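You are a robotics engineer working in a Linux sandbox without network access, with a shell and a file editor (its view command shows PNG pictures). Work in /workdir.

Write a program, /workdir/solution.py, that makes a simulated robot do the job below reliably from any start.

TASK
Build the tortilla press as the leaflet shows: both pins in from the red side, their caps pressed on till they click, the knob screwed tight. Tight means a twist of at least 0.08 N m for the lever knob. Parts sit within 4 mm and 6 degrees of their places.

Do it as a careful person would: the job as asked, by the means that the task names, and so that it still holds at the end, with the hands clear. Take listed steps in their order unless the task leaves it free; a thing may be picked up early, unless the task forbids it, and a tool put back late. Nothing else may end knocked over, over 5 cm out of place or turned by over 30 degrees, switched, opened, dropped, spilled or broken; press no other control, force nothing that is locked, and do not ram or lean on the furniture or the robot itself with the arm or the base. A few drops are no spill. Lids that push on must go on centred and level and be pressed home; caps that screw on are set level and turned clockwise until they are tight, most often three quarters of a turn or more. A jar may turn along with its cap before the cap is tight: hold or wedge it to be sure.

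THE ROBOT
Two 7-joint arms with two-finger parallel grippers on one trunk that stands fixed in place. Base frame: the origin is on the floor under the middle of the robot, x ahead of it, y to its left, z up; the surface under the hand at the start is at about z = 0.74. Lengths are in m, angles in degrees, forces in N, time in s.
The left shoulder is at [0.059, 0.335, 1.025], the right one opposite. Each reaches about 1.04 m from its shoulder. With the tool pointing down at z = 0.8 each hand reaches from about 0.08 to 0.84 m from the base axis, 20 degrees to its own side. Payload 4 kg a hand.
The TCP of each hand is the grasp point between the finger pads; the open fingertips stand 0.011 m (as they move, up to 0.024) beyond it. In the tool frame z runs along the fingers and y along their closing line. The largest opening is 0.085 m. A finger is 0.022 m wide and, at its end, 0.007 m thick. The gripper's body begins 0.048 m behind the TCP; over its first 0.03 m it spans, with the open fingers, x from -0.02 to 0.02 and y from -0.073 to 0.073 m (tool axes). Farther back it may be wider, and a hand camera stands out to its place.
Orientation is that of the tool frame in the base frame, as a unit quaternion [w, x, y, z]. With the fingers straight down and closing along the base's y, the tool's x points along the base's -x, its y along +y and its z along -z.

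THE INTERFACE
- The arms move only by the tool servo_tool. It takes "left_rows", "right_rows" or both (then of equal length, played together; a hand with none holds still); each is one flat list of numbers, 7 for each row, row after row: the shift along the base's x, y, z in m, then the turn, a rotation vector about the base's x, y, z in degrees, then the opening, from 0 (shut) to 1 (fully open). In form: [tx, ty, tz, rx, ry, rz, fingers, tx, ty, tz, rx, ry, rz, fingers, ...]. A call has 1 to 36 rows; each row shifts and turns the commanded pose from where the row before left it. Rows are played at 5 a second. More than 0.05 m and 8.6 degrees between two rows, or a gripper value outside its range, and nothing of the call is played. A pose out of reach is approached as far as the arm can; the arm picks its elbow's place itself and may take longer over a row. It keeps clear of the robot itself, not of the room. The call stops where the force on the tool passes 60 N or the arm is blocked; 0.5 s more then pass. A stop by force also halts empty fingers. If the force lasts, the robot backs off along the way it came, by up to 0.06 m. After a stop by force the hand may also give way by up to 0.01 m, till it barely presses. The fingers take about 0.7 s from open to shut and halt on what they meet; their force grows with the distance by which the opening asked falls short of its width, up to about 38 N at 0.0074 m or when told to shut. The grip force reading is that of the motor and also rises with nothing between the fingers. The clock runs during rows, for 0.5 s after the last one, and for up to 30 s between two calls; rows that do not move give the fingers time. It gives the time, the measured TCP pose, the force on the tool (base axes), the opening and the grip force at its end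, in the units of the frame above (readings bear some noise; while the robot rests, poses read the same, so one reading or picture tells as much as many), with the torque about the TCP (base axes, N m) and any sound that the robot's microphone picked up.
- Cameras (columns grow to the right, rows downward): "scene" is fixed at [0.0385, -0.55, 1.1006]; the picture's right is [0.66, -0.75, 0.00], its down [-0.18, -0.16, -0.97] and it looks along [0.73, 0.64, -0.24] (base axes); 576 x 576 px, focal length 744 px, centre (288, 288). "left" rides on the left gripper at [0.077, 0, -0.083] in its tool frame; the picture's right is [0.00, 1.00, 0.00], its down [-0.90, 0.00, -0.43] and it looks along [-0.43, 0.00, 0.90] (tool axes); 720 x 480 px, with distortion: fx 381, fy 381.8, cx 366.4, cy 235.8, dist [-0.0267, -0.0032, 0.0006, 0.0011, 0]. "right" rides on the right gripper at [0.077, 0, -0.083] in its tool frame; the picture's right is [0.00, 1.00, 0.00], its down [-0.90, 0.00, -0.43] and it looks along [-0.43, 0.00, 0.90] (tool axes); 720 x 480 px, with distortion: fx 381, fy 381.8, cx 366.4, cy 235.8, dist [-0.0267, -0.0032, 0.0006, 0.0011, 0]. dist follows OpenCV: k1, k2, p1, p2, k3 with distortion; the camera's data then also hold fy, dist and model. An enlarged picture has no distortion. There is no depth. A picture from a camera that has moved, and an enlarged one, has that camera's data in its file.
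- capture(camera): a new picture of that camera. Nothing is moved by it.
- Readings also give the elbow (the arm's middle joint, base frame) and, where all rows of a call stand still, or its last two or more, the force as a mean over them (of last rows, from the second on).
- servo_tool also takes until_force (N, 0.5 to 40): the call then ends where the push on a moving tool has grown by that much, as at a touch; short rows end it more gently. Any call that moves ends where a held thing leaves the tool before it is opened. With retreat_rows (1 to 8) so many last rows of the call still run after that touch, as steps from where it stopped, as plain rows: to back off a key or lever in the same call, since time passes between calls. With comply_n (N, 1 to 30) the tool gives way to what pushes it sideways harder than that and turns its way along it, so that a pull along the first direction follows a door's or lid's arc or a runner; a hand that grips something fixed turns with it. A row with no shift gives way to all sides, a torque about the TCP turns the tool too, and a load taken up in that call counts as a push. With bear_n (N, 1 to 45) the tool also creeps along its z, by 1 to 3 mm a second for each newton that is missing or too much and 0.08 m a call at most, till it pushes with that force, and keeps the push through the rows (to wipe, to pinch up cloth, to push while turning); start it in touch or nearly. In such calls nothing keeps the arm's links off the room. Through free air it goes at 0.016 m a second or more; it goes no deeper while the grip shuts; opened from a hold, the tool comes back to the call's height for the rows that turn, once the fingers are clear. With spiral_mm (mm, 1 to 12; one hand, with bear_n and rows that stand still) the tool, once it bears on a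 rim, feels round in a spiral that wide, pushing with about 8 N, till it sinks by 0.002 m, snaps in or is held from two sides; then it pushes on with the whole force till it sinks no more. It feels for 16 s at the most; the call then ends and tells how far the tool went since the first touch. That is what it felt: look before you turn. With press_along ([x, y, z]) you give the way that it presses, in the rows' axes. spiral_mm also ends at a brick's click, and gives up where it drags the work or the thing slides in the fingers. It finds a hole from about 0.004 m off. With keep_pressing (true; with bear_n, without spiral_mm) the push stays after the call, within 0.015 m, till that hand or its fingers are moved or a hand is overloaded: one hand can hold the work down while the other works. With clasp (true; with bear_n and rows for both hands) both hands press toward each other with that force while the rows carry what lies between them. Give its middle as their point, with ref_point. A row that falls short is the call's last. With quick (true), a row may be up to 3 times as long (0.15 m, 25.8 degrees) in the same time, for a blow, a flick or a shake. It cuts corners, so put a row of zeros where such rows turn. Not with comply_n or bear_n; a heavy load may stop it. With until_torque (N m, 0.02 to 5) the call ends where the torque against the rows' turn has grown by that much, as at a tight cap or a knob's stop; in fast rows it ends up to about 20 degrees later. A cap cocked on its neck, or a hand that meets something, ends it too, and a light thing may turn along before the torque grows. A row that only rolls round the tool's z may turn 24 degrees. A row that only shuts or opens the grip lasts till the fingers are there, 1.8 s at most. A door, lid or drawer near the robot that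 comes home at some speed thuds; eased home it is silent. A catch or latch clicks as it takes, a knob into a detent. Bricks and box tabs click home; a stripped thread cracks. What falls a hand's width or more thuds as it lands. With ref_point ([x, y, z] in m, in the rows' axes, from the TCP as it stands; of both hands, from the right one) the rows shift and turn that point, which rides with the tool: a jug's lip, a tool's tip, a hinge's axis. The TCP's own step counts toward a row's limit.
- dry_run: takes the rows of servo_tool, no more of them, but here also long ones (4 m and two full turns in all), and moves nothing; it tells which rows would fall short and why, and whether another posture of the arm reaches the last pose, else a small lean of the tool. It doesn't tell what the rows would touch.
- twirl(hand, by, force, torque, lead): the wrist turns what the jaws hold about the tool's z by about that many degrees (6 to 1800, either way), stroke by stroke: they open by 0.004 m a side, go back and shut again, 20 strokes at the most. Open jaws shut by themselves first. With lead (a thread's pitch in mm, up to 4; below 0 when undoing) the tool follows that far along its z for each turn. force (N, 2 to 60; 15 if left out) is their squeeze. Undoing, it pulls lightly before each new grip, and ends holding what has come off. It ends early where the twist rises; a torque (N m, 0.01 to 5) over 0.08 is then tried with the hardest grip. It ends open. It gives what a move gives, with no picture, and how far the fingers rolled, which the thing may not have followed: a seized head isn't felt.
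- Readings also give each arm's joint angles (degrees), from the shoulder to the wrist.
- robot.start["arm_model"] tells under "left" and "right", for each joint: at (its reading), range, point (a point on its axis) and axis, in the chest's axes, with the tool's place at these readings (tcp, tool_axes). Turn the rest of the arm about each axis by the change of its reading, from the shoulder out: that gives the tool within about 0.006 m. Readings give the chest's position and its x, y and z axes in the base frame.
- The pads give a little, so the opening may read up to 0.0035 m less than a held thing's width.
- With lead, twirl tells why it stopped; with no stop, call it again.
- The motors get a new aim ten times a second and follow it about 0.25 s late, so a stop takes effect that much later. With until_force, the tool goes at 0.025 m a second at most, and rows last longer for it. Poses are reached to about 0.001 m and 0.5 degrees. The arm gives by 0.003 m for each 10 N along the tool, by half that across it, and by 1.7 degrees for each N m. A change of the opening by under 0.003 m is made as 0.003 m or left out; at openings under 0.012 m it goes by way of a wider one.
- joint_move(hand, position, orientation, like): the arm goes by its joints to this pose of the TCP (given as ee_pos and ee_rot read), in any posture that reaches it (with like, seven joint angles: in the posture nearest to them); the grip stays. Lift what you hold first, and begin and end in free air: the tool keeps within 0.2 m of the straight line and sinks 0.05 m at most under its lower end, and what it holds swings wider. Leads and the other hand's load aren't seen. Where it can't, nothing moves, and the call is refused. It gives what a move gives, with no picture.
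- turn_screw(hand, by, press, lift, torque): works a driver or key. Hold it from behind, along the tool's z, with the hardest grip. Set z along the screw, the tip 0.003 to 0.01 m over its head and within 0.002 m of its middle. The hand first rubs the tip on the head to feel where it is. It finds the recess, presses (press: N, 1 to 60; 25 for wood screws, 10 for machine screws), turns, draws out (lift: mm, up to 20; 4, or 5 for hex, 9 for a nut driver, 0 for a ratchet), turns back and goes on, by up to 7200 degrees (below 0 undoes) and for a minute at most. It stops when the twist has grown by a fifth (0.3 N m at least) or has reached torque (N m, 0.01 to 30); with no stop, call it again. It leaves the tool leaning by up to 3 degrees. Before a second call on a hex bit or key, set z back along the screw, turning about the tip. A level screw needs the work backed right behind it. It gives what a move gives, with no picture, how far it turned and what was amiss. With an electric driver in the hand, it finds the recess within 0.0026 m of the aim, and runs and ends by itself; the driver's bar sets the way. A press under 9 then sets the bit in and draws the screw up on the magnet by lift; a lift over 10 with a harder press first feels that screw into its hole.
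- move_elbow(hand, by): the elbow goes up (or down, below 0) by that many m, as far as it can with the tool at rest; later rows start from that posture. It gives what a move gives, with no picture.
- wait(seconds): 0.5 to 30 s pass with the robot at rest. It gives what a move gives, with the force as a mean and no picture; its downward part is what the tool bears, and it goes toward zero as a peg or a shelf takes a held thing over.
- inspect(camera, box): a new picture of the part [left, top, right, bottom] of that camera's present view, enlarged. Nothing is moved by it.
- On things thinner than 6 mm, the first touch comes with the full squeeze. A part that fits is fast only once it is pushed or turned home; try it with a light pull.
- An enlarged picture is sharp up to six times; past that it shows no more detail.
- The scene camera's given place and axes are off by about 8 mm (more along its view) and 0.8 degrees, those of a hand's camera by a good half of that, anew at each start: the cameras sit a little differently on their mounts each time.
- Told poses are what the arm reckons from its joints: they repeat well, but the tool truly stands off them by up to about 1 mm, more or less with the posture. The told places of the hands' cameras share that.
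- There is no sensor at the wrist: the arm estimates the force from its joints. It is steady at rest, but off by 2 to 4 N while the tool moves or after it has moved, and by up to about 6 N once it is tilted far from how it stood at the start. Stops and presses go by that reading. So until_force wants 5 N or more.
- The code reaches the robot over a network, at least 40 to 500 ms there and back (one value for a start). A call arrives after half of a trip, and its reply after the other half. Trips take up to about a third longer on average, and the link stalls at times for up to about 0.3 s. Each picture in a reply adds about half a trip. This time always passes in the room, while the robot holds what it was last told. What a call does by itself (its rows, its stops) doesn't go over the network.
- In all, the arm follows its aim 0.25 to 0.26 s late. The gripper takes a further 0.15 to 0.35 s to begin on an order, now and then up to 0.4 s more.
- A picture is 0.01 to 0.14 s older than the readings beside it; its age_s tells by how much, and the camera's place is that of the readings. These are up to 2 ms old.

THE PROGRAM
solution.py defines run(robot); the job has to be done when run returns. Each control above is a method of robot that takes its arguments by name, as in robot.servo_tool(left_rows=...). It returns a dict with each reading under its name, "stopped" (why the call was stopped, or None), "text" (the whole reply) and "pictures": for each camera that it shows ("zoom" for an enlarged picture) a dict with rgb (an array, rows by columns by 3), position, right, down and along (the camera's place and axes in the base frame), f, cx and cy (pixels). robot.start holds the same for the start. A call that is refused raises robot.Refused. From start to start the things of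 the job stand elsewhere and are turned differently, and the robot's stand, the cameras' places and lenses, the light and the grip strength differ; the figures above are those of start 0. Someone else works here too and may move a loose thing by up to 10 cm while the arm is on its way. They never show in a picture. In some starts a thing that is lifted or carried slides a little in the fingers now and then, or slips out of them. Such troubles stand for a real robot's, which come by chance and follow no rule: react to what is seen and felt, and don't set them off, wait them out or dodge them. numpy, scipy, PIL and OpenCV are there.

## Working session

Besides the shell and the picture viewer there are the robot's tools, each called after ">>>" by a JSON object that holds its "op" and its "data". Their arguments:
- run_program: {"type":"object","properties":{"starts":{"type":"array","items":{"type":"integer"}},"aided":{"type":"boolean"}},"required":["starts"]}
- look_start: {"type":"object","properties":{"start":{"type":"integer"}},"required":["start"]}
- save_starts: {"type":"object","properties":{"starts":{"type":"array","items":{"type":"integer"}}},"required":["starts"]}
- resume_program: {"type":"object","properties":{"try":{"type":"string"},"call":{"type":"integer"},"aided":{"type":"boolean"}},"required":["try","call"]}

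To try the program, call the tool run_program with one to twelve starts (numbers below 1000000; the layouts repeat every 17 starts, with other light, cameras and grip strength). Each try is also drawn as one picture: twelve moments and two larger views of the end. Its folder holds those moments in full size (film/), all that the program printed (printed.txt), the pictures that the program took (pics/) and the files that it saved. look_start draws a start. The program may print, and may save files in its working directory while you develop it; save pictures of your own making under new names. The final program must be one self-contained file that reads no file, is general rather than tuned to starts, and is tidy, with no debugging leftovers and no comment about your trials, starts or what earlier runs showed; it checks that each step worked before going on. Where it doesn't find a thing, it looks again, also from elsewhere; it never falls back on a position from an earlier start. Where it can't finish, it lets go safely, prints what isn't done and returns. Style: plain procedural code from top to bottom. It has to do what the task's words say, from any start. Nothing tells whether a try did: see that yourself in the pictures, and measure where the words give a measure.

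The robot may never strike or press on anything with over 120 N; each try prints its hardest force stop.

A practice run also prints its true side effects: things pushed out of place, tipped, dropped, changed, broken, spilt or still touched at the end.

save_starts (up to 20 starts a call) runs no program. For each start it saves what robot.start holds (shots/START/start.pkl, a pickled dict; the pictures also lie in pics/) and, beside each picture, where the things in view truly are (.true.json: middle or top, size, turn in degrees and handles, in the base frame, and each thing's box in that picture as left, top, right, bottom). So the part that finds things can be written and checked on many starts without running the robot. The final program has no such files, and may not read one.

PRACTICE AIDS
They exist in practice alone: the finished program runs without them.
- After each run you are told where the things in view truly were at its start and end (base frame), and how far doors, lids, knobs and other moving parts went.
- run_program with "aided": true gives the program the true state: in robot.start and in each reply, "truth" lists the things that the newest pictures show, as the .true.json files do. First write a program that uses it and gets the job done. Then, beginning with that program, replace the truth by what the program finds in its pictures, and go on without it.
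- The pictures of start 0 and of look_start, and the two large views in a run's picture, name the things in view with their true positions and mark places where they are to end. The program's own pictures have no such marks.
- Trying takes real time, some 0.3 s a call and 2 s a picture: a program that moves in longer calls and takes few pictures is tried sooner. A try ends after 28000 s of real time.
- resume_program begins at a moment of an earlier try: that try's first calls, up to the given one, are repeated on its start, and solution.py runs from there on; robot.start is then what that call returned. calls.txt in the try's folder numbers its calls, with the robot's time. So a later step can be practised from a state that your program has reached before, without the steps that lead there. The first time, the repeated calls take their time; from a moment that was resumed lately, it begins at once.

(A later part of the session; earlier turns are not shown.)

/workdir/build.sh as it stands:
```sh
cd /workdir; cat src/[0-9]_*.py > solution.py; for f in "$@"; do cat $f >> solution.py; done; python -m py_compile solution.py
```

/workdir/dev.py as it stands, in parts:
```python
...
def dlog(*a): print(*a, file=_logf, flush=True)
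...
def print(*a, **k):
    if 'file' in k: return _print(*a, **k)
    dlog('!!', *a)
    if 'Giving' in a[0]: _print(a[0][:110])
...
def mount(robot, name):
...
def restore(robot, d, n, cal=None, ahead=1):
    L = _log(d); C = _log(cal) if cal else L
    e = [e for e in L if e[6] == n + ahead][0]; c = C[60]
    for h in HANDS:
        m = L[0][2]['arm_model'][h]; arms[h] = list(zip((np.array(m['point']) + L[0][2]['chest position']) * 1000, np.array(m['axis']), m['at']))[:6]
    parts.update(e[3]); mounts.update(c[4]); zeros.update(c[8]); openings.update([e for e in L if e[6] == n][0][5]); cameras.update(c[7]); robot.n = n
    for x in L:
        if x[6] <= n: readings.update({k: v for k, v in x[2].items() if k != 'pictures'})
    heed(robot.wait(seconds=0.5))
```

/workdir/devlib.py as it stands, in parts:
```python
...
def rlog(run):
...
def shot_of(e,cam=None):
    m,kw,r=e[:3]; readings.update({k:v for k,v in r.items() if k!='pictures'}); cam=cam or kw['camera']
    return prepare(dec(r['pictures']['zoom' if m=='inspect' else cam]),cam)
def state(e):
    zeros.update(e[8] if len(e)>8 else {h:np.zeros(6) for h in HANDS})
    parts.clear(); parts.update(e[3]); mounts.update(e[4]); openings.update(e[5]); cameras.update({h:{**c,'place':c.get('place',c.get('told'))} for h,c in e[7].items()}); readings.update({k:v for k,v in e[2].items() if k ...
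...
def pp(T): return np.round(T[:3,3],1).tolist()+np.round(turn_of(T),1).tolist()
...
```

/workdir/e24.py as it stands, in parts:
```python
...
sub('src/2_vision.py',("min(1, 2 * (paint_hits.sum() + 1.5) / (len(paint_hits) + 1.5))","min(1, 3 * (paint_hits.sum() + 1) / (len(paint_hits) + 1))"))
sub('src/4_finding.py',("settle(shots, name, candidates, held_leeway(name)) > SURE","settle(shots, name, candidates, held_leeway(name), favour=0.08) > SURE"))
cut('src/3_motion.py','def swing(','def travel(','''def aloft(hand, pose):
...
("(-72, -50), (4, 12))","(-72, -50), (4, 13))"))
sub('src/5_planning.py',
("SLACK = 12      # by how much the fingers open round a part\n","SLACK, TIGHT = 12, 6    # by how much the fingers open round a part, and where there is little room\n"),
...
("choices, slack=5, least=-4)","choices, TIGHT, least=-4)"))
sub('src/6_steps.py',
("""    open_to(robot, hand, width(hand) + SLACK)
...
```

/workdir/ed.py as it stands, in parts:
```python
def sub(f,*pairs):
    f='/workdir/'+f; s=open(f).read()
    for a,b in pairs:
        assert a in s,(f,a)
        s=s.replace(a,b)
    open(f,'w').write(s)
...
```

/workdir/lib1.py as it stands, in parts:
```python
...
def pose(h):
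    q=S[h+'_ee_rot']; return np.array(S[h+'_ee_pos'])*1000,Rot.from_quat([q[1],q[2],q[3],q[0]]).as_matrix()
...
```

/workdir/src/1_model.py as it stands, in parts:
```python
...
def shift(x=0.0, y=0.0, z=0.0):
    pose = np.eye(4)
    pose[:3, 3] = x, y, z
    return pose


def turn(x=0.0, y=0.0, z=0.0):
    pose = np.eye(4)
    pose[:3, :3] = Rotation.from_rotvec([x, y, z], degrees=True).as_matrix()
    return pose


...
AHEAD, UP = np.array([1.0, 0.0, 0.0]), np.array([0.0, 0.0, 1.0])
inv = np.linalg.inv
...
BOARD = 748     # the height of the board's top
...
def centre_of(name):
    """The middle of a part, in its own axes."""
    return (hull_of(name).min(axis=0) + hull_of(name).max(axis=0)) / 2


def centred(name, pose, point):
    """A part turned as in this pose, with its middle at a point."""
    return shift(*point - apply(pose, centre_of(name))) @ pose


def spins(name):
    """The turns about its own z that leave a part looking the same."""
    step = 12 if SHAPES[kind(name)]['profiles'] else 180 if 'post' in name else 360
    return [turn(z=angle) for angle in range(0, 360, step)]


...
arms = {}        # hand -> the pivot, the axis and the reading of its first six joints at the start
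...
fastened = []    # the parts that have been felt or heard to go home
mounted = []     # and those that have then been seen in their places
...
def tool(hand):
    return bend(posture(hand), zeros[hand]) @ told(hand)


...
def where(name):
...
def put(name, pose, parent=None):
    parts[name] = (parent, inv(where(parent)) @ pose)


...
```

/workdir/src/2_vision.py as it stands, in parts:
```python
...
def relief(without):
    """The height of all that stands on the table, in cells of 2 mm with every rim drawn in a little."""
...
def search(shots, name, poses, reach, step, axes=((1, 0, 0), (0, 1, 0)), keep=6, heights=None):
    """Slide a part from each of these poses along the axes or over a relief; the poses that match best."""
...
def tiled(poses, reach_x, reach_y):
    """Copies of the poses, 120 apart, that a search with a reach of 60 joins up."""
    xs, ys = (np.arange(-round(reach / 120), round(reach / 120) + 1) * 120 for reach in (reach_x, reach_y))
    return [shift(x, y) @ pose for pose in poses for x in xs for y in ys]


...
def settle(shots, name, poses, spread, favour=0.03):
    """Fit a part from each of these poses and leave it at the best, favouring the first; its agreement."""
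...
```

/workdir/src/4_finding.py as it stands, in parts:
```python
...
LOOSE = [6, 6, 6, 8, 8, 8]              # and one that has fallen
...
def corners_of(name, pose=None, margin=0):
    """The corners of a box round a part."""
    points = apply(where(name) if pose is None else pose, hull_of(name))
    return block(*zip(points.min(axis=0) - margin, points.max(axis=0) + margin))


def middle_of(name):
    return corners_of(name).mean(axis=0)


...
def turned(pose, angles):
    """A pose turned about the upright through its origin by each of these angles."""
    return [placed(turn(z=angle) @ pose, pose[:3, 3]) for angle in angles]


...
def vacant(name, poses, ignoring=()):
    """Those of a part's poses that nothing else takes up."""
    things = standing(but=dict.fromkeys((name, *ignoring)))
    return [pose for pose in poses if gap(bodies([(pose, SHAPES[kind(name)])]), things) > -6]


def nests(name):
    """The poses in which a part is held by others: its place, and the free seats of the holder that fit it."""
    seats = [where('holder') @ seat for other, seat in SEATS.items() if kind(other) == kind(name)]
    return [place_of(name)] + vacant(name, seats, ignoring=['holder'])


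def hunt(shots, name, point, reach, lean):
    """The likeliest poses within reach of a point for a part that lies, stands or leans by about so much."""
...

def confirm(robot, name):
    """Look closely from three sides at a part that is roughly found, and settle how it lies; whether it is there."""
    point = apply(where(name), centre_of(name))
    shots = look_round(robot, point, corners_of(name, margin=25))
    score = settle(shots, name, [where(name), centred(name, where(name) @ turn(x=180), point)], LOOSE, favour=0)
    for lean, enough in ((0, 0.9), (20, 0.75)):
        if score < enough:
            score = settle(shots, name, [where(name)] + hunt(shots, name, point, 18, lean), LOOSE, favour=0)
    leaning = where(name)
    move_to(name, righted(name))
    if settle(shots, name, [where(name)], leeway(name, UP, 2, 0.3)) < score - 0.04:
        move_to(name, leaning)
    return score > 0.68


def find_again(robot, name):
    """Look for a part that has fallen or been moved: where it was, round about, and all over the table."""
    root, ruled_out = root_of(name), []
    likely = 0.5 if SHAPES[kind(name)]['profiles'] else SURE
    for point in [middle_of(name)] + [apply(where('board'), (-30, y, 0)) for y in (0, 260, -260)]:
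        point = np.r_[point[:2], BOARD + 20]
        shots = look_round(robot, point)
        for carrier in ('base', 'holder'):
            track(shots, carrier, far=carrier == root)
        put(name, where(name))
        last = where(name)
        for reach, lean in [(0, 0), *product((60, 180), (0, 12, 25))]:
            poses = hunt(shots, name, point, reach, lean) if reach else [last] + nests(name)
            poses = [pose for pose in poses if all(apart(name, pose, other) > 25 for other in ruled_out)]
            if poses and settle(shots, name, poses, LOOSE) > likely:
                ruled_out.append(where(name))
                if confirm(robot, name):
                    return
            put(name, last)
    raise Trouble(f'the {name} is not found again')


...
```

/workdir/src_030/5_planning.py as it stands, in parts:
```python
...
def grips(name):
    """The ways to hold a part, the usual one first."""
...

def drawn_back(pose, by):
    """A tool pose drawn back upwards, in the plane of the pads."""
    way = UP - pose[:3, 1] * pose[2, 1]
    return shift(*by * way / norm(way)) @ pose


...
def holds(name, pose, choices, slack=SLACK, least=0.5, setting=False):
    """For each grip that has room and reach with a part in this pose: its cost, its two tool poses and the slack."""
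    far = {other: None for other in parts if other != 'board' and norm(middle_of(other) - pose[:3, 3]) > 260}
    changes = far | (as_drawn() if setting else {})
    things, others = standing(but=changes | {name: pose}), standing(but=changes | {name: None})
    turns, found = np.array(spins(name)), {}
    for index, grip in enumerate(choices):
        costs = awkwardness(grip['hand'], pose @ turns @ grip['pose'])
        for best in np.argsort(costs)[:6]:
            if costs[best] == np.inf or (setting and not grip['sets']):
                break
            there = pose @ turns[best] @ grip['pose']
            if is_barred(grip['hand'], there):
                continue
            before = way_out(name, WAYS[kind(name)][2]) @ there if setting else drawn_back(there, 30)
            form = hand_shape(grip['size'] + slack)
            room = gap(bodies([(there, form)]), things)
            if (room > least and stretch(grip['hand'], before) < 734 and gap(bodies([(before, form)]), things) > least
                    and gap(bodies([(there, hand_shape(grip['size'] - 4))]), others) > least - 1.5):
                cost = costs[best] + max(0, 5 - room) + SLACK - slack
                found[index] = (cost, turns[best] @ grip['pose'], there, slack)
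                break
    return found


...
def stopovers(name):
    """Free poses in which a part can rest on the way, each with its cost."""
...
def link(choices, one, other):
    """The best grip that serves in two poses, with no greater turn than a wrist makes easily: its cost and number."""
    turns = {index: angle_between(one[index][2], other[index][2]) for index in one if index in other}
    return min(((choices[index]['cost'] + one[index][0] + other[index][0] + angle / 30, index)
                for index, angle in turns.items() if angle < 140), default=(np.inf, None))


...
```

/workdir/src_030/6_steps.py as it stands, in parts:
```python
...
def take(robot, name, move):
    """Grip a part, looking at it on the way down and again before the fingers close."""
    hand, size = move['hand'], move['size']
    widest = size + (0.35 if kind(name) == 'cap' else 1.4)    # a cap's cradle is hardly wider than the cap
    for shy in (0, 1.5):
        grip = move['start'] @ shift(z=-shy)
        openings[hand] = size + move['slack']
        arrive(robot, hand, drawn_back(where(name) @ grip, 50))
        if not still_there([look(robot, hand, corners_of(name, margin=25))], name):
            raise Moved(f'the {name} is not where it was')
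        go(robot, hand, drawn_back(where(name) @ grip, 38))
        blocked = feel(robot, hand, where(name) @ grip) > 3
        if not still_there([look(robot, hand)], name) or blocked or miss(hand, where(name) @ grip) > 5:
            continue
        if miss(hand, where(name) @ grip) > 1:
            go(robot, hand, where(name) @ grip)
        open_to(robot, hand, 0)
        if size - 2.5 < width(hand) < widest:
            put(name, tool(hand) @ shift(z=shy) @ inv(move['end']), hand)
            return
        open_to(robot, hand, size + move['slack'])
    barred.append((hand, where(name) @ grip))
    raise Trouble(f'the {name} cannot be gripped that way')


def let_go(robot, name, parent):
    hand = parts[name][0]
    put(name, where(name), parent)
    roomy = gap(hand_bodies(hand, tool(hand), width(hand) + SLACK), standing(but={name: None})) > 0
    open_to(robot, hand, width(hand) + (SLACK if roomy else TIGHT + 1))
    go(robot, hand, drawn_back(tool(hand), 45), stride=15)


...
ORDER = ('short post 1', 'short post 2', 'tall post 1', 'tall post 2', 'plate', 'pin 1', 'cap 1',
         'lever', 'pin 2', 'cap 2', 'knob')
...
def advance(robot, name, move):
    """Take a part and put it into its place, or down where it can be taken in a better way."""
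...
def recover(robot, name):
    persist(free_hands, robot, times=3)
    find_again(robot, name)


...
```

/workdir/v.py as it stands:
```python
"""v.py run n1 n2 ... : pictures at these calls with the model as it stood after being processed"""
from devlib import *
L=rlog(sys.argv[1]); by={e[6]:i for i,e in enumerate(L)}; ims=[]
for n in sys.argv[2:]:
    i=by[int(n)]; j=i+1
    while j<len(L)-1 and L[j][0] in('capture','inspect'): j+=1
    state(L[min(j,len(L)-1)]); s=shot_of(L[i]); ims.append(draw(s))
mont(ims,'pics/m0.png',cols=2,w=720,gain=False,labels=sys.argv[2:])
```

```bash
cd /workdir && for d in runs/022_*; do echo $d; awk '/== mount lever/{p=1} p' $d/dev.txt | grep "^!!\|INJECT\|confirm\|plan \|is_done\|== " | cut -c1-190; done; sed -n 90,135p runs/033_start50/dev.txt | cut -c1-180
```

```text
runs/022_start10
== mount lever after call 476
    plan lever left 22 pick [596.0, 224.1, 778.1] z [-0.   -0.42 -0.91] to PLACE z [-0.01 -0.42 -0.91]
  INJECTED DROP
!! Starting afresh, as the lever slipped out of the left hand.
    confirm lever True at [622.1, 256.1, 748.1, -0.1, 0.2, -3.2] zaxis [0. 0. 1.]
    is_done lever False
    plan lever left 22 pick [619.9, 214.7, 778.3] z [-0.03 -0.42 -0.91] to PLACE z [-0.01 -0.42 -0.91]
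    is_done lever True
== end 554 cpu 217
runs/022_start11
== mount lever after call 418
    plan lever left 22 pick [591.7, 240.8, 778.0] z [-0.   -0.42 -0.91] to PLACE z [-0.   -0.42 -0.91]
  INJECTED DROP
!! Starting afresh, as the lever slipped out of the left hand.
    confirm lever True at [613.5, 207.4, 747.4, 0.0, 0.1, -5.6] zaxis [ 0. -0.  1.]
    is_done lever False
    plan lever left 22 pick [617.5, 247.2, 777.4] z [-0.  0. -1.] to PLACE z [-0. -0. -1.]
    is_done lever False
    plan lever left 22 pick [711.1, 42.5, 852.0] z [-0.01 -0.42 -0.91] to PLACE z [ 0.   -0.42 -0.91]
    is_done lever True
== end 512 cpu 250
runs/022_start4
== mount lever after call 601
    plan lever left 22 pick [592.0, 239.7, 778.1] z [ 0.   -0.42 -0.91] to PLACE z [ 0.   -0.42 -0.91]
  INJECTED DROP
!! Starting afresh, as the lever slipped out of the left hand.
    confirm lever True at [620.7, 269.9, 747.0, -0.0, 0.2, -3.5] zaxis [0. 0. 1.]
    is_done lever False
    plan lever left 22 pick [618.2, 228.4, 777.2] z [-0.03 -0.42 -0.91] to PLACE z [ 0.   -0.42 -0.91]
    is_done lever True
== end 679 cpu 94
runs/022_start8
== mount lever after call 493
    plan lever left 22 pick [592.2, 215.6, 778.0] z [-0.   -0.42 -0.91] to PLACE z [-0.   -0.42 -0.91]
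  INJECTED DROP
!! Starting afresh, as the lever slipped out of the left hand.
    confirm lever True at [619.6, 246.0, 747.1, 0.0, 0.1, -4.5] zaxis [ 0. -0.  1.]
    is_done lever False
    plan lever left 22 pick [616.4, 204.6, 777.2] z [-0.04 -0.42 -0.91] to PLACE z [ 0.   -0.42 -0.91]
    is_done lever True
== end 571 cpu 95
  [313] 672s r [588.4, 102.0, 887.0] F[-0.5, 0.2, 0.7] w33.9
  [314] capture right
    settle lever 0.93 at [615.4, 91.2, 877.3, 86.0, -31.5, -31.6]
    is_done lever False
    plan lever left 22 pick [600.9, 74.2, 833.3] z [ 0.56  0.66 -0.5 ] to PLACE z [-0.01 -0.5  -0.87]
  [315] 676s r [542.7, 63.9, 1099.4] F[-0.3, 0.2, 1.2] w33.9
  [316] 682s r [420.2, -500.1, 1100.5] F[0.5, 2.0, 0.7] w33.9 q[-40, -5, 0, 109, -23, 55, 50]
  [317] 684s r [420.0, -499.4, 999.1] F[0.3, 1.0, 1.0] w34.5
  [318] 686s l [419.5, 499.4, 1088.9] F[-0.4, 2.1, -0.2] w33.9
  [319] 692s l [600.8, 73.5, 1089.8] F[-1.3, 1.2, 0.3] w33.9 q[59, 44, 16, 63, 49, 86, 75]
  [320] 694s l [601.0, 75.4, 882.5] F[-0.1, 1.9, 0.8] w33.9
  [321] capture left
    settle lever 0.42 at [614.7, 91.7, 877.4, 85.9, -32.0, -32.1]
!! Starting afresh, as the lever is not where it was.
  [322] 696s l [600.9, 75.3, 912.6] F[0.1, 2.1, -0.1] w33.9
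  [323] 697s r [419.5, -498.9, 1029.6] F[1.1, 1.0, 0.2] w33.9
  [324] 699s r [419.4, -499.2, 999.7] F[1.0, 0.5, 2.1] w33.9
  [325] 702s l [601.0, 76.2, 1105.2] F[-1.7, 0.7, 0.1] w85.2
  [326] 709s l [521.5, 79.9, 1105.0] F[0.7, 1.2, 0.1] w85.2 q[44, 12, 6, 90, 20, 56, -46]
  [327] 711s l [521.4, 80.4, 953.2] F[-1.9, -0.5, -1.3] w85.2
  [328] capture left
  [329] 714s l [521.3, 79.8, 1053.4] F[0.6, 1.0, -1.5] w85.2
  [330] 720s l [549.6, 237.1, 1054.2] F[1.9, 1.3, -2.3] w85.2 q[-66, 59, -87, 101, 6, 41, 67]
  [331] 723s l [548.7, 237.7, 886.4] F[-1.4, 2.0, -0.3] w85.2
  [332] capture left
  [333] 725s l [548.2, 237.4, 999.8] F[-1.1, 2.2, -3.1] w85.2
  [334] 730s l [419.4, 500.4, 1000.3] F[0.5, 1.9, -0.5] w85.2 q[-53, 1, -13, 123, -32, 36, 63]
  [335] 731s l [420.6, 499.7, 999.4] F[-1.2, 2.2, -0.3] w85.2
  [336] 733s r [419.5, -499.7, 999.7] F[0.9, 0.5, 1.7] w84.9
  [337] 738s r [493.2, -56.8, 1000.7] F[1.5, 0.0, 0.9] w84.9 q[-28, 31, -53, 137, 24, -35, 15]
  [338] 740s r [491.8, -56.6, 867.2] F[1.5, 0.5, 3.5] w84.9
  [339] capture right
    settle base 0.88 at [719.4, 58.4, 773.7, 0.0, 0.0, -1.8]
    settle base 0.89 at [719.5, 58.5, 773.8, 0.0, 0.0, -1.9]
    settle holder 0.73 at [681.2, -190.8, 747.9, -0.0, 0.0, -1.9]
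    settle holder 0.73 at [681.3, -190.2, 747.9, -0.0, 0.0, -1.7]
    settle holder 0.72 at [681.2, -189.9, 747.9, -0.0, 0.0, -1.8]
    settle lever 0.41 at [720.3, 74.6, 821.8, -0.5, -1.8, -2.7]
    hunt lever 60 0 4 cpu 100
    settle lever 0.31 at [567.3, 41.7, 757.5, -8.1, 0.7, 177.9]
    hunt lever 60 12 7 cpu 108
    settle lever 0.4 at [612.8, 35.0, 842.2, 108.9, 17.6, 114.8]
    hunt lever 60 25 0 cpu 115
    hunt lever 180 0 7 cpu 163
    settle lever 0.91 at [656.7, 244.0, 758.8, 84.3, -58.7, 83.6]
  [340] 772s r [491.7, -56.7, 999.2] F[1.4, 1.6, 1.6] w84.9
```

```bash
cd /workdir && cp -r src src_033 && cat ed.py && cat > e1.py <<'E'
from ed import *
sub('src/4_finding.py',
('''def confirm(robot, name):''','''def lookalikes(name):
    """A part's pose, then those in which it fills much the same room: end for end, and the lever on each side."""
    pivot = shift(z=12) if name == 'lever' else shift(*centre_of(name))
    rolls = range(0, 360, 90) if name == 'lever' else (0,)
    poses = [where(name) @ pivot @ turn(x=flip) @ turn(y=roll) @ inv(pivot) for flip in (0, 180) for roll in rolls]
    return poses[:1] + vacant(name, poses[1:])


def confirm(robot, name):'''),
('''    score = settle(shots, name, [where(name), centred(name, where(name) @ turn(x=180), point)], LOOSE, favour=0)
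''','''    score = settle(shots, name, lookalikes(name), LOOSE, favour=0)
'''),
('''            score = settle(shots, name, [where(name)] + hunt(shots, name, point, 18, lean), LOOSE, favour=0)
''','''            settle(shots, name, [where(name)] + hunt(shots, name, point, 18, lean), LOOSE, favour=0)
            score = settle(shots, name, lookalikes(name), LOOSE, favour=0)
'''),
('''def find_again(robot, name):''','''def guesses(shots, name, point):
    """Sets of poses for a lost part: as it was or in a nest, slid aside, and then lying any way round a point."""
    yield [where(name)] + nests(name)
    poses = tiled(turned(where(name), range(-12, 13, 3)), 120, 120)
    yield vacant(name, search(shots, name, poses, 60, 4, heights=relief(name)))
    for reach, lean in product((60, 180), (0, 12, 25)):
        yield hunt(shots, name, point, reach, lean)


def find_again(robot, name):'''),
('''        for reach, lean in [(0, 0), *product((60, 180), (0, 12, 25))]:
            poses = hunt(shots, name, point, reach, lean) if reach else [last] + nests(name)
''','''        for poses in guesses(shots, name, point):
'''))
sub('src/5_planning.py',
('''def drawn_back(pose, by):
    """A tool pose drawn back upwards, in the plane of the pads."""
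    way = UP - pose[:3, 1] * pose[2, 1]
''','''def drawn_back(pose, corners, by):
    """A tool pose drawn back from a part: upwards between the pads, or straight back where the part towers over it."""
    way = -pose[:3, 2] if corners[:, 2].max() > pose[2, 3] + 75 else UP - pose[:3, 1] * pose[2, 1]
'''),
('''    turns, found = np.array(spins(name)), {}
''','''    turns, corners, found = np.array(spins(name)), corners_of(name, pose), {}
'''),
('drawn_back(there, 30)','drawn_back(there, corners, 30)'))
sub('src/6_steps.py',
('drawn_back(where(name) @ grip, 50)','drawn_back(where(name) @ grip, corners_of(name), 50)'),
('drawn_back(where(name) @ grip, 38)','drawn_back(where(name) @ grip, corners_of(name), 38)'),
('drawn_back(tool(hand), 45)','drawn_back(tool(hand), corners_of(name), 45)'))
E
python e1.py; grep -n drawn_back src/*.py; cat > t_l2.py <<'E'
from devlib import *
L=rlog('033_start50'); by={e[6]:e for e in L}
def S(ns):
    out=[]
    for n in ns:
        state(by[n]); out.append(shot_of(by[n]))
    return out
for a,ns in ((265,(265,269,276)),(328,(328,332,339))):
    shots=S(ns); state(by[a]); name='lever'; point=np.r_[middle_of(name)[:2],BOARD+20]; last=where(name)
    for k,poses in enumerate(guesses(shots,name,point)):
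        t=time.time()
        if poses: print(k,len(poses),round(settle(shots,name,poses,LOOSE),2),pp(where(name)),np.round(where(name)[:3,2],2),time.process_time())
        put(name,last)
        if k==1: break
shots=S((281,285,292)); state(by[293]); put('lever',where('lever'))
print(settle(shots,'lever',lookalikes('lever'),LOOSE,favour=0),pp(where('lever')))
E
python t_l2.py
```

```text
def sub(f,*pairs):
    f='/workdir/'+f; s=open(f).read()
    for a,b in pairs:
        assert a in s,(f,a)
        s=s.replace(a,b)
    open(f,'w').write(s)
def cut(f,a,b,new):
    f='/workdir/'+f; s=open(f).read(); i=s.index(a); j=s.index(b,i) if b else len(s); open(f,'w').write(s[:i]+new+s[j:])
src/5_planning.py:51:def drawn_back(pose, corners, by):
src/5_planning.py:96:            before = way_out(name, WAYS[kind(name)][2]) @ there if setting else drawn_back(there, corners, 30)
src/6_steps.py:23:        arrive(robot, hand, drawn_back(where(name) @ grip, corners_of(name), 50))
src/6_steps.py:26:        go(robot, hand, drawn_back(where(name) @ grip, corners_of(name), 38))
src/6_steps.py:46:    go(robot, hand, drawn_back(tool(hand), corners_of(name), 45), stride=15)
0 2 0.4 [719.5, 78.1, 821.0, 2.0, 7.9, -0.1] [ 0.14 -0.03  0.99] 0.743922786
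1 6 0.91 [595.6, 175.3, 747.7, 0.2, 1.2, -2.0] [ 0.02 -0.    1.  ] 2.391327752
0 2 0.4 [718.1, 75.2, 822.2, -0.5, 1.4, -1.5] [0.02 0.01 1.  ] 2.581059798
1 4 0.45 [712.3, -5.2, 925.7, 89.1, -22.2, -20.8] [-0.46 -0.89 -0.02] 4.188848393
0.9478527607361963 [595.9, 175.5, 746.9, 0.1, 1.5, -2.0]
```

```bash
cd /workdir && python - <<'E'
from ed import *
sub('dev.py',("m = L[0][2]['arm_model'][h]; arms[h] = list(zip((np.array(m['point']) + L[0][2]['chest position'])","m = C[0][2]['arm_model'][h]; arms[h] = list(zip((np.array(m['point']) + C[0][2]['chest position'])"))
E
cat > rs.py <<'E'
RESUME = 1
def resumed(robot):
    if robot.start['clock'] > 600:
        restore(robot, '033_start50', 339, '031_start50'); k = 7
        mounted[:] = ORDER[:k]; fastened[:] = ORDER[:k]
        recover(robot, 'lever')
    else:
        restore(robot, '029_start50', 253, '031_start50'); k = 7
    mounted[:] = ORDER[:k]; fastened[:] = ORDER[:k]
    mount(robot, ORDER[k])
E
sed -n 250,258p runs/033_start50/calls.txt | cut -c1-150; sed -n 336,341p runs/033_start50/calls.txt | cut -c1-150; sh build.sh dev.py rs.py
```

```text
250 486.6 s capture
251 489.5 s servo_tool
252 493.6 s joint_move
253 495.8 s servo_tool
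254 497.2 s wait
255 499.3 s servo_tool
256 499.7 s capture
257 501.5 s servo_tool
258 502.9 s servo_tool
336 733.3 s servo_tool
337 737.9 s joint_move
338 739.9 s servo_tool
339 740.3 s capture
340 772.3 s servo_tool
341 777.0 s joint_move
```

>>> {"op": "resume_program", "data": {"try": "033_start50", "call": 339}}

```text
start 50: the program ran to its end; ended at 892 s after 61 calls; force stops 0; side effects: none; picture: runs/034_start50/film.png
truly, at the start (base frame, m): press base middle [0.719, 0.059, 0.761], turned -92.0 degrees; short press post middle [0.783, -0.143, 0.785], turned -92.0 degrees; short press post middle [0.728, -0.141, 0.785], turned -92.0 degrees; tall press post middle [0.78, -0.223, 0.8], turned -92.0 degrees; tall press post middle [0.725, -0.221, 0.8], turned -92.0 degrees; press plate middle [0.741, 0.315, 0.772], turned -92.0 degrees; press lever middle [0.605, 0.274, 0.766], turned -92.0 degrees; hinge pin middle [0.613, -0.129, 0.77], turned -92.0 degrees; hinge pin middle [0.612, -0.184, 0.77], turned -92.0 degrees; pin cap middle [0.648, -0.25, 0.768], turned -92.0 degrees; pin cap middle [0.583, -0.248, 0.768], turned -92.0 degrees; lever knob middle [0.585, -0.052, 0.766], turned -92.0 degrees; parts holder middle [0.681, -0.19, 0.76], turned -92.0 degrees; press kit board middle [0.689, 0.06, 0.744], turned -92.0 degrees
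truly, at the end (base frame, m): press base middle [0.719, 0.059, 0.761], turned -92.0 degrees; short press post middle [0.743, 0.157, 0.789], turned -92.0 degrees; short press post middle [0.701, 0.158, 0.789], turned -91.0 degrees; tall press post middle [0.737, -0.039, 0.804], turned -91.0 degrees; tall press post middle [0.695, -0.038, 0.804], turned -91.0 degrees; press plate middle [0.72, 0.081, 0.798], turned -92.0 degrees; press lever middle [0.72, 0.076, 0.84], turned -92.0 degrees; hinge pin middle [0.722, 0.157, 0.807], turned -92.0 degrees; hinge pin middle [0.612, -0.184, 0.77], turned -92.0 degrees; pin cap middle [0.648, -0.25, 0.768], turned -92.0 degrees; pin cap middle [0.762, 0.156, 0.807], turned -92.0 degrees; lever knob middle [0.585, -0.052, 0.766], turned -92.0 degrees; press kit board middle [0.689, 0.06, 0.744], turned -92.0 degrees; parts holder middle [0.681, -0.19, 0.76], turned -92.0 degrees; press leaflet middle [0.955, -0.031, 0.873], turned -88.0 degrees
```

```bash
cd /workdir && grep -v "^  \[" runs/034_start50/dev.txt | cut -c1-180
```

```text
    settle base 0.87 at [719.6, 58.8, 773.9, 0.0, -0.0, -1.8]
    settle base 0.87 at [719.6, 58.8, 773.9, 0.0, -0.0, -1.8]
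    settle holder 0.86 at [681.9, -188.9, 748.0, -0.0, 0.0, -1.7]
    settle holder 0.86 at [682.1, -188.3, 748.0, -0.0, 0.0, -1.6]
    settle lever 0.23 at [720.5, 75.3, 821.0, -0.1, 1.6, -2.4]
    settle lever 0.36 at [532.9, 160.8, 759.8, 85.8, -55.3, 85.3]
    hunt lever 60 0 7 cpu 12
    settle lever 0.92 at [662.3, 228.0, 747.9, 1.1, -0.5, 124.5]
    settle lever 0.9 at [662.4, 228.0, 748.0, 1.2, -0.6, 124.5]
    hunt lever 18 0 6 cpu 18
    settle lever 0.9 at [662.4, 228.0, 748.0, 1.2, -0.6, 124.5]
    settle lever 0.9 at [662.4, 228.0, 748.0, 1.2, -0.6, 124.5]
    settle lever 0.89 at [662.6, 227.7, 748.0, 0.2, -0.1, 124.5]
    confirm lever True at [662.6, 227.7, 748.0, 0.2, -0.1, 124.5] zaxis [ 0. -0.  1.]
== mount lever after call 374
    plan lever left 22 pick [696.9, 251.2, 778.1] z [ 0.35  0.24 -0.91] to PLACE z [-0.01 -0.42 -0.91]
    settle lever 0.91 at [662.0, 228.3, 747.9, 0.2, -0.0, 124.5]
    feel left 0.4
    settle lever 0.9 at [661.6, 228.4, 747.7, 0.2, -0.0, 124.6]
    settle base 0.84 at [719.5, 59.0, 774.2, -0.0, 0.0, -1.9]
    settle base 0.84 at [719.5, 59.0, 774.2, -0.0, -0.0, -1.9]
    settle base 0.86 at [719.5, 59.1, 774.2, -0.0, 0.0, -1.9]
    settle base 0.86 at [719.5, 59.0, 774.1, -0.0, 0.0, -1.9]
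    settle lever 0.94 inhand [0.5, -0.4, 0.5, -0.1, 0.5, -0.1]
    joint lever inhand [0.7, -0.6, 0.2, -0.1, 0.8, -0.2] base [720.3, 57.6, 774.0, -0.1, -0.0, -2.0]
    settle base 0.85 at [719.5, 58.9, 774.2, -0.0, 0.0, -1.9]
    settle base 0.85 at [719.5, 58.9, 774.1, -0.0, 0.0, -1.9]
    settle lever 0.94 inhand [0.9, -1.0, 0.3, -0.1, 1.0, -0.1]
    joint lever inhand [0.9, -1.2, -0.2, 0.0, 1.1, -0.1] base [720.1, 57.2, 774.1, -0.0, 0.0, -2.0]
    feel left 1.1
    feel left 0.9
    settle base 0.87 at [720.2, 57.4, 774.0, -0.0, 0.0, -1.9]
    settle base 0.87 at [720.2, 57.4, 774.0, -0.0, 0.0, -1.9]
    settle lever 0.89 off [-0.1, 0.3, 0.5, -0.1, 1.1, -0.3]
    is_done lever True
== end 400 cpu 25
```

```bash
cd /workdir && cat > rs.py <<'E'
RESUME = 1
def relay(robot, name, test):
    choices = grips(name); here = holds(name, where(name), choices)
    opts = [(c + link(choices, here, h)[0], p, h) for c, p in stopovers(name) if test(p) for h in [holds(name, p, choices)]]
    c, p, there = min(opts, key=lambda o: o[0]); index = link(choices, here, there)[1]
    dlog('   relay', round(c, 1), choices[index]['hand'], choices[index]['size'], pp(p))
    advance(robot, name, {**choices[index], 'start': here[index][1], 'slack': here[index][3], 'end': there[index][1], 'stopover': p})
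def resumed(robot):
    restore(robot, '029_start50', 253, '031_start50'); k = 7
    mounted[:] = ORDER[:k]; fastened[:] = ORDER[:k]
    try: relay(robot, 'lever', lambda p: abs(p[2, 1]) > .9)
    except Moved as m:
        print(str(m)); recover(robot, 'lever'); relay(robot, 'lever', lambda p: abs(p[2, 1]) > .9)
    relay(robot, 'lever', lambda p: abs(p[2, 0]) > .9)
    recover(robot, 'lever')
    mount(robot, ORDER[k])
E
sh build.sh dev.py rs.py
```

```text
(no output)
```

>>> {"op": "resume_program", "data": {"try": "029_start50", "call": 253}}

```text
start 50: the program ran to its end; ended at 1193 s after 250 calls; force stops 0; side effects: none; picture: runs/035_start50/film.png
truly, at the start (base frame, m): press base middle [0.719, 0.059, 0.761], turned -92.0 degrees; short press post middle [0.783, -0.143, 0.785], turned -92.0 degrees; short press post middle [0.728, -0.141, 0.785], turned -92.0 degrees; tall press post middle [0.78, -0.223, 0.8], turned -92.0 degrees; tall press post middle [0.725, -0.221, 0.8], turned -92.0 degrees; press plate middle [0.741, 0.315, 0.772], turned -92.0 degrees; press lever middle [0.605, 0.274, 0.766], turned -92.0 degrees; hinge pin middle [0.613, -0.129, 0.77], turned -92.0 degrees; hinge pin middle [0.612, -0.184, 0.77], turned -92.0 degrees; pin cap middle [0.648, -0.25, 0.768], turned -92.0 degrees; pin cap middle [0.583, -0.248, 0.768], turned -92.0 degrees; lever knob middle [0.585, -0.052, 0.766], turned -92.0 degrees; parts holder middle [0.681, -0.19, 0.76], turned -92.0 degrees; press kit board middle [0.689, 0.06, 0.744], turned -92.0 degrees
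truly, at the end (base frame, m): press base middle [0.719, 0.059, 0.761], turned -92.0 degrees; short press post middle [0.742, 0.157, 0.789], turned -92.0 degrees; short press post middle [0.701, 0.158, 0.789], turned -92.0 degrees; tall press post middle [0.737, -0.039, 0.804], turned -92.0 degrees; tall press post middle [0.694, -0.039, 0.804], turned -92.0 degrees; press plate middle [0.72, 0.081, 0.798], turned -92.0 degrees; press lever middle [0.607, 0.275, 0.878], turned 175.0 degrees; hinge pin middle [0.722, 0.158, 0.807], turned -92.0 degrees; hinge pin middle [0.612, -0.184, 0.77], turned -92.0 degrees; pin cap middle [0.648, -0.25, 0.768], turned -92.0 degrees; pin cap middle [0.761, 0.156, 0.807], turned -92.0 degrees; lever knob middle [0.585, -0.052, 0.766], turned -92.0 degrees; press kit board middle [0.689, 0.06, 0.744], turned -92.0 degrees
 the arm was blocked (hand on the other arm); the commanded pose is now the measured one)
```

```bash
cd /workdir && grep -v "^  \[\|settle base\|settle holder" runs/035_start50/dev.txt | cut -c1-180; grep -n "blocked" runs/035_start50/dev.txt | cut -c1-200
```

```text
   relay 18.9 left 22 [612.0, 95.7, 878.4, 84.9, -35.2, -35.2]
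    settle lever 0.52 at [599.7, 266.2, 747.8, 0.0, -0.0, -2.2]
!! the lever is not where it was
    settle lever 0.33 at [721.8, 74.5, 821.5, 0.3, 3.5, 0.1]
    settle lever 0.87 at [595.8, 175.5, 747.1, 0.2, 1.2, -2.0]
    settle lever 0.95 at [596.1, 175.4, 747.2, 0.1, 1.3, -2.0]
    settle lever 0.94 at [596.5, 175.4, 747.2, 0.1, 0.2, -2.0]
    confirm lever True at [596.5, 175.4, 747.2, 0.1, 0.2, -2.0] zaxis [ 0. -0.  1.]
   relay 19.6 left 22 [612.0, 95.7, 878.4, 84.9, -35.2, -35.2]
    settle lever 0.92 at [596.7, 173.7, 747.2, 0.1, 0.2, -2.0]
    feel left 0.7
    settle lever 0.9 at [596.6, 174.2, 747.1, 0.1, 0.2, -2.0]
    settle lever 0.78 inhand [-48.5, -0.4, 8.3, -110.6, 111.5, -28.7]
    feel left 0.6
    settle lever 0.88 at [613.2, 97.1, 877.6, 85.0, -35.2, -35.3]
   relay 16.8 right 24 [618.3, 262.2, 759.0, -100.8, 41.8, 100.8]
    settle lever 0.93 at [613.3, 96.5, 877.7, 85.0, -35.2, -35.3]
    feel left 0.6
    settle lever 0.93 at [613.0, 96.5, 878.0, 85.0, -35.3, -35.3]
  REFUSED joint_move it found no way there; nothing moved
    settle lever 0.93 inhand [-36.7, 11.8, -12.6, 42.3, -100.2, 101.0]
    feel left 0.7
    settle lever 0.94 at [618.9, 262.7, 757.9, -101.0, 41.7, 100.7]
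    settle lever 0.88 at [619.0, 262.1, 758.0, -99.1, 41.1, 102.1]
    settle lever 0.9 at [619.1, 262.2, 758.0, -99.3, 41.1, 102.0]
    hunt lever 18 0 5 cpu 23
    settle lever 0.9 at [619.1, 262.2, 758.0, -99.3, 41.1, 102.0]
    settle lever 0.9 at [619.1, 262.2, 758.0, -99.3, 41.1, 102.0]
    settle lever 0.9 at [619.2, 262.0, 758.4, -100.6, 41.8, 100.9]
    confirm lever True at [619.2, 262.0, 758.4, -100.6, 41.8, 100.9] zaxis [-0.71  0.71  0.  ]
== mount lever after call 366
    plan lever right 24 pick [634.6, 294.3, 774.7] z [ 0.5   0.5  -0.71] to [612.0, 95.7, 878.4, 84.9, -35.2, -35.2] z [ 0.5  -0.5  -0.71]
    settle lever 0.92 at [618.5, 263.1, 758.3, -100.8, 41.6, 101.0]
    feel left 1.8
    settle lever 0.93 at [618.4, 263.0, 758.4, -100.8, 41.6, 101.0]
  REFUSED joint_move it found no way there; nothing moved
    settle lever 0.89 inhand [-0.3, 0.7, 0.3, -0.1, 0.0, -0.6]
    feel left 2.3
    settle lever 0.94 at [612.6, 96.1, 879.5, 85.1, -35.2, -35.4]
    is_done lever False
    plan lever left 22 pick [596.7, 80.5, 835.4] z [ 0.61  0.61 -0.5 ] to PLACE z [-0.01 -0.5  -0.87]
    settle lever 0.57 at [614.5, 96.1, 879.5, 85.3, -34.5, -34.7]
!! Starting afresh, as the lever is not where it was.
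    settle lever 0.49 at [613.1, 95.9, 878.2, 84.9, -35.1, -34.8]
    settle lever 0.52 at [724.8, -7.8, 927.2, 81.3, -42.7, -43.0]
    hunt lever 60 0 2 cpu 43
    settle lever 0.58 at [644.8, 102.0, 901.6, 76.0, -59.6, -58.4]
    hunt lever 60 12 0 cpu 50
    hunt lever 60 25 8 cpu 57
    settle lever 0.48 at [620.8, 43.9, 896.9, 42.1, 29.2, 55.5]
    hunt lever 180 0 3 cpu 104
    settle lever 0.63 at [470.0, -82.5, 743.0, -1.7, 11.2, -0.1]
  REFUSED joint_move it found no way there; nothing moved
    settle lever 0.18 at [474.6, -80.8, 769.1, 176.6, -1.6, -21.8]
    hunt lever 18 0 3 cpu 111
    settle lever 0.31 at [479.2, -76.4, 747.3, -130.9, -0.5, 122.9]
    settle lever 0.35 at [479.4, -76.8, 747.0, -131.7, -0.6, 122.1]
    hunt lever 18 20 6 cpu 116
    settle lever 0.44 at [459.9, -80.8, 761.2, -18.5, 8.3, 178.2]
    settle lever 0.46 at [455.4, -77.8, 782.7, 174.0, -0.9, 18.1]
    settle lever 0.21 at [443.4, -77.9, 771.2, 146.2, -4.0, 98.5]
    confirm lever False at [455.4, -77.8, 782.7, 174.0, -0.9, 18.1] zaxis [ 0.21 -0.09 -0.97]
    hunt lever 180 12 8 cpu 165
    settle lever 0.51 at [708.8, 4.4, 934.9, 87.8, 52.2, 34.2]
    hunt lever 180 25 7 cpu 212
    settle lever 0.47 at [728.0, -17.2, 931.1, 100.7, 56.7, 33.3]
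    settle lever 0.23 at [720.2, 74.9, 822.3, -0.5, -0.1, -2.5]
    settle lever 0.41 at [677.5, 158.6, 926.6, 79.3, -47.5, -47.0]
    hunt lever 60 0 6 cpu 227
    settle lever 0.34 at [680.4, -11.2, 827.6, -54.1, 63.7, 64.2]
    hunt lever 60 12 6 cpu 234
    settle lever 0.41 at [682.8, 45.7, 835.9, 95.6, 34.7, -51.9]
    hunt lever 60 25 7 cpu 241
    settle lever 0.66 at [680.5, 11.8, 815.0, 36.5, -20.1, -114.2]
    settle lever 0.88 at [678.3, 21.6, 826.9, 106.8, 32.7, -58.3]
    hunt lever 18 0 3 cpu 246
    settle lever 0.88 at [678.3, 21.6, 826.8, 106.7, 32.7, -58.4]
    settle lever 0.88 at [678.3, 21.6, 826.8, 106.7, 32.7, -58.4]
    settle lever 0.17 at [678.1, 22.5, 822.9, 91.4, 51.8, -88.5]
    confirm lever True at [678.3, 21.6, 826.8, 106.7, 32.7, -58.4] zaxis [-0.41 -0.88 -0.25]
    is_done lever False
    plan lever right 24 pick [672.0, 8.5, 835.5] z [ 0.12  0.22 -0.97] to [605.6, 292.9, 878.4, 90.0, 0.0, 0.0] z [ 0.87 -0.   -0.5 ]
    settle lever 0.89 at [678.1, 21.8, 827.4, 106.8, 32.6, -58.5]
    feel left 0.4
    settle lever 0.88 at [677.8, 21.7, 827.6, 106.7, 32.6, -58.5]
    settle lever 0.86 inhand [0.5, 0.0, 0.6, -0.1, 0.1, -0.3]
    feel left 1.9
    settle lever 0.89 at [606.6, 292.8, 878.9, 90.1, -0.1, 0.0]
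    is_done lever False
    plan lever left 22 pick [606.7, 270.5, 834.9] z [ 0.    0.87 -0.5 ] to PLACE z [-0.02 -0.5  -0.87]
  REFUSED joint_move it found no way there; nothing moved
!! Starting afresh, as the left hand cannot reach its place.
!! Trying again, as a hand was stopped on its way (stopped in row 2 (right hand): the arm was blocked (hand on the other arm); the commanded pose is now the measured one).
Traceback (most recent call last):
  File "solution.py", line 1719, in mount
    advance(robot, name, move)
    ~~~~~~~^^^^^^^^^^^^^^^^^^^
  File "solution.py", line 1696, in advance
    take(robot, name, move)
    ~~~~^^^^^^^^^^^^^^^^^^^
  File "solution.py", line 1424, in take
    arrive(robot, hand, drawn_back(where(name) @ grip, corners_of(name), 50))
    ~~~~~~^^^^^^^^^^^^^^^^^^^^^^^^^^^^^^^^^^^^^^^^^^^^^^^^^^^^^^^^^^^^^^^^^^^
  File "solution.py", line 927, in arrive
    raise Trouble(f'the {hand} hand cannot reach its place')
<run_path>.Trouble: the left hand cannot reach its place

During handling of the above exception, another exception occurred:

Traceback (most recent call last):
  File "solution.py", line 1867, in run
    if 'RESUME' in globals(): resumed(robot)
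                              ~~~~~~~^^^^^^^
  File "solution.py", line 1902, in resumed
    mount(robot, ORDER[k])
    ~~~~~^^^^^^^^^^^^^^^^^
  File "solution.py", line 1857, in mount
    try: _mount(robot, name)
         ~~~~~~^^^^^^^^^^^^^
  File "solution.py", line 1722, in mount
    persist(recover, robot, name)
    ~~~~~~~^^^^^^^^^^^^^^^^^^^^^^
  File "solution.py", line 1691, in persist
    return step(*arguments)
  File "solution.py", line 1709, in recover
    find_again(robot, name)
    ~~~~~~~~~~^^^^^^^^^^^^^
  File "solution.py", line 1846, in find_again
    try: _find_again(robot, name)
         ~~~~~~~~~~~^^^^^^^^^^^^^
  File "solution.py", line 1217, in find_again
    shots = look_round(robot, point)
  File "solution.py", line 1136, in look_round
    park(robot, other_hand(hand))
    ~~~~^^^^^^^^^^^^^^^^^^^^^^^^^
  File "solution.py", line 915, in park
    travel(robot, hand, PARKED[hand])
    ~~~~~~^^^^^^^^^^^^^^^^^^^^^^^^^^^
  File "solution.py", line 903, in travel
    check(play(robot, {hand: steps_along(hand, [route[0], lifted(hand, route.pop(0), HIGH)], 45)}))
    ~~~~~^^^^^^^^^^^^^^^^^^^^^^^^^^^^^^^^^^^^^^^^^^^^^^^^^^^^^^^^^^^^^^^^^^^^^^^^^^^^^^^^^^^^^^^^^^
  File "solution.py", line 910, in check
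    raise Trouble(f'a hand was stopped on its way ({reply["stopped"]})')
<run_path>.Trouble: a hand was stopped on its way (stopped in row 3 (right hand): the arm was blocked (hand on the other arm); the commanded pose is now the measured one)

== end 499 cpu 253
354:  [496] 1188s r [551.5, 277.7, 896.5] F[1.7, 0.6, 1.1] w36.0 right hand out of reach, approached as far as the arm can: row 1 (row 1: the arm would meet the other arm; short by 0.037 m and 0.0 deg
355:!! Trying again, as a hand was stopped on its way (stopped in row 2 (right hand): the arm was blocked (hand on the other arm); the commanded pose is now the measured one).
358:  [499] 1192s r [548.5, 273.7, 931.2] F[0.6, 1.8, 0.4] w36.0 right hand out of reach, approached as far as the arm can: row 2 (row 2: the arm would meet the other arm; short by 0.014 m and 0.0 deg
409:<run_path>.Trouble: a hand was stopped on its way (stopped in row 3 (right hand): the arm was blocked (hand on the other arm); the commanded pose is now the measured one)
```

```bash
cd /workdir && awk '/== mount lever/{p=1} p' runs/035_start50/dev.txt | grep -v "settle" | sed -n '1,36p' | cut -c1-220; echo; grep -n "" runs/035_start50/dev.txt | sed -n 340,358p | cut -c1-330
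```

```text
== mount lever after call 366
    plan lever right 24 pick [634.6, 294.3, 774.7] z [ 0.5   0.5  -0.71] to [612.0, 95.7, 878.4, 84.9, -35.2, -35.2] z [ 0.5  -0.5  -0.71]
  [367] 786s r [491.5, 138.4, 1000.1] F[1.7, 0.8, 2.2] w36.0
  [368] 791s r [634.9, 295.0, 1000.8] F[0.2, 1.0, 1.8] w36.0 q[39, 53, -25, 52, 36, 36, -23]
  [369] 793s r [634.3, 293.9, 822.9] F[1.5, 0.1, 0.9] w36.0
  [370] capture right
  [371] 795s r [633.2, 295.4, 812.1] F[1.8, 1.1, 1.7] w36.0
  [372] 797s r [633.7, 294.5, 772.4] F[1.5, 1.0, 2.6] w36.0
    feel left 1.8
  [373] capture right
  [374] 799s r [633.7, 295.0, 773.1] F[1.4, 1.0, 2.5] w36.0
  [375] 801s r [633.4, 295.0, 773.9] F[2.6, 1.1, 2.1] w24.0
  [376] 802s r [633.1, 294.7, 798.1] F[1.8, 1.0, 0.0] w24.0
  [377] 805s r [632.9, 295.0, 998.5] F[1.0, 1.1, -0.1] w24.0
  REFUSED joint_move it found no way there; nothing moved
  [378] 809s r [568.9, 80.4, 1000.3] F[0.6, 2.2, 0.5] w24.0 q[53, 59, -18, 38, 58, 100, 73]
  [379] 812s r [592.2, 99.3, 874.3] F[0.0, 0.9, -0.2] w24.0
  [380] capture right
  [381] 814s r [592.3, 98.6, 858.7] F[-0.1, 0.6, -0.2] w24.0
  [382] 815s r [593.1, 98.8, 844.4] F[-0.4, 0.1, 4.4] w24.0
    feel left 2.3
  [383] 817s r [592.8, 98.9, 842.1] F[-0.1, -0.3, 1.4] w36.0
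  [384] 818s r [569.2, 121.7, 873.9] F[0.2, 0.4, 1.9] w36.0
  [385] capture right
    is_done lever False
    plan lever left 22 pick [596.7, 80.5, 835.4] z [ 0.61  0.61 -0.5 ] to PLACE z [-0.01 -0.5  -0.87]
  [386] 823s r [510.7, 69.8, 1098.3] F[0.0, 0.7, 0.5] w36.0
  [387] 829s r [420.2, -500.1, 1099.9] F[1.3, 1.2, 0.5] w36.0 q[-40, -5, 0, 109, -23, 54, 50]
  [388] 831s r [420.1, -498.9, 999.6] F[1.8, 0.6, 2.3] w36.0
  [389] 833s l [420.6, 498.5, 1088.1] F[-0.7, 0.4, -1.4] w33.6
  [390] 839s l [565.5, 49.7, 1089.0] F[-0.7, 1.8, 3.9] w33.6 q[67, 40, 21, 70, 47, 82, 74]
  [391] 842s l [567.0, 50.5, 860.2] F[-0.5, 1.1, 0.1] w33.6
  [392] capture left
!! Starting afresh, as the lever is not where it was.
  [393] 844s l [566.8, 50.7, 890.6] F[-0.7, 0.9, 0.3] w33.6
  [394] 845s r [418.7, -499.4, 1029.8] F[1.5, 1.0, 0.2] w36.0

340:  [483] 1166s l [605.9, 226.6, 948.7] F[0.1, 0.3, 1.6] w33.6 left hand out of reach, approached as far as the arm can: row 6 (row 6: the arm would meet the other arm; short by 0.01 m and 0.0 degrees)
341:!! Starting afresh, as the left hand cannot reach its place.
342:  [484] 1168s l [605.6, 226.6, 978.6] F[-0.6, -0.9, 0.4] w33.6
343:  [485] 1170s r [555.6, 281.4, 946.9] F[0.2, 1.0, 1.2] w36.0 right hand out of reach, approached as far as the arm can: row 2 (row 2: the arm would meet the other arm; short by 0.008 m and 0.0 degrees)
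344:  [486] 1171s r [555.7, 281.3, 946.5] F[0.5, 1.0, 1.2] w36.0 right hand out of reach, approached as far as the arm can: row 1 (row 1: the arm would meet the other arm; short by 0.038 m and 0.0 degrees)
345:  [487] 1172s r [555.7, 281.3, 946.6] F[0.5, 1.0, 1.2] w36.0 q[51, 94, -117, 53, 174, 107, 102] right hand out of reach, approached as far as the arm can: row 1 (row 1: the arm would meet the other arm; short by 0.035 m and 8.0 degrees)
346:  [488] 1173s r [555.7, 281.3, 946.6] F[0.5, 1.0, 1.3] w36.0 q[51, 94, -117, 53, 174, 107, 102] right hand out of reach, approached as far as the arm can: row 1 (row 1: the arm would meet the other arm; short by 0.035 m and 8.0 degrees)
347:  [489] 1174s r [555.7, 281.3, 946.6] F[0.4, 1.1, 1.2] w36.0 right hand out of reach, approached as far as the arm can: row 1 (row 1: the arm would meet the other arm; short by 0.038 m and 0.0 degrees)
348:  [490] 1175s r [555.7, 281.3, 946.6] F[0.4, 1.0, 1.2] w36.0 q[51, 94, -117, 53, 174, 107, 102] right hand out of reach, approached as far as the arm can: row 1 (row 1: the arm would meet the other arm; short by 0.035 m and 8.0 degrees)
349:  [491] 1176s r [555.7, 281.3, 946.6] F[0.5, 1.1, 1.1] w36.0 q[51, 94, -117, 53, 174, 107, 102] right hand out of reach, approached as far as the arm can: row 1 (row 1: the arm would meet the other arm; short by 0.035 m and 8.0 degrees)
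350:  [492] 1178s l [602.6, 227.6, 1099.5] F[-0.4, -0.2, 0.7] w84.9
351:  [493] 1184s l [521.3, 274.9, 1099.2] F[1.0, 1.4, 0.4] w84.9 q[-24, 2, -35, 102, 9, 46, -15]
352:  [494] 1186s l [522.1, 273.8, 957.1] F[1.1, 3.5, 9.7] w84.9
353:  [495] capture left
354:  [496] 1188s r [551.5, 277.7, 896.5] F[1.7, 0.6, 1.1] w36.0 right hand out of reach, approached as far as the arm can: row 1 (row 1: the arm would meet the other arm; short by 0.037 m and 0.0 degrees) stops so far: 1 stopped in row 2 (right hand): the arm was blocked (hand on the other arm); the commanded pose is now the me
355:!! Trying again, as a hand was stopped on its way (stopped in row 2 (right hand): the arm was blocked (hand on the other arm); the commanded pose is now the measured one).
356:  [497] 1189s l [522.0, 273.6, 987.2] F[1.9, 1.8, -0.4] w84.9 stops so far: 1
357:  [498] 1190s r [551.7, 276.7, 925.2] F[1.0, 1.1, 0.4] w36.0 stops so far: 1
358:  [499] 1192s r [548.5, 273.7, 931.2] F[0.6, 1.8, 0.4] w36.0 right hand out of reach, approached as far as the arm can: row 2 (row 2: the arm would meet the other arm; short by 0.014 m and 0.0 degrees) stops so far: 2 stopped in row 3 (right hand): the arm was blocked (hand on the other arm); the commanded pose is now the me
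```

```bash
cd /workdir && grep -n "capture\|inspect" runs/035_start50/dev.txt | sed -n '24,40p' | tr '\n' ' '; python v.py 035_start50 385 392 399 403 2>&1 | tail -3
```

```text
173:  [380] capture right 180:  [385] capture right 190:  [392] capture left 199:  [399] capture left 203:  [403] capture left 210:  [410] capture right 227:  [414] inspect right 231:  [418] capture right 239:  [425] inspect left 256:  [429] capture left 263:  [436] capture right 270:  [443] capture left 287:  [447] capture left 291:  [451] capture left 298:  [458] capture right 310:  [462] capture right 315:  [465] capture right 
```

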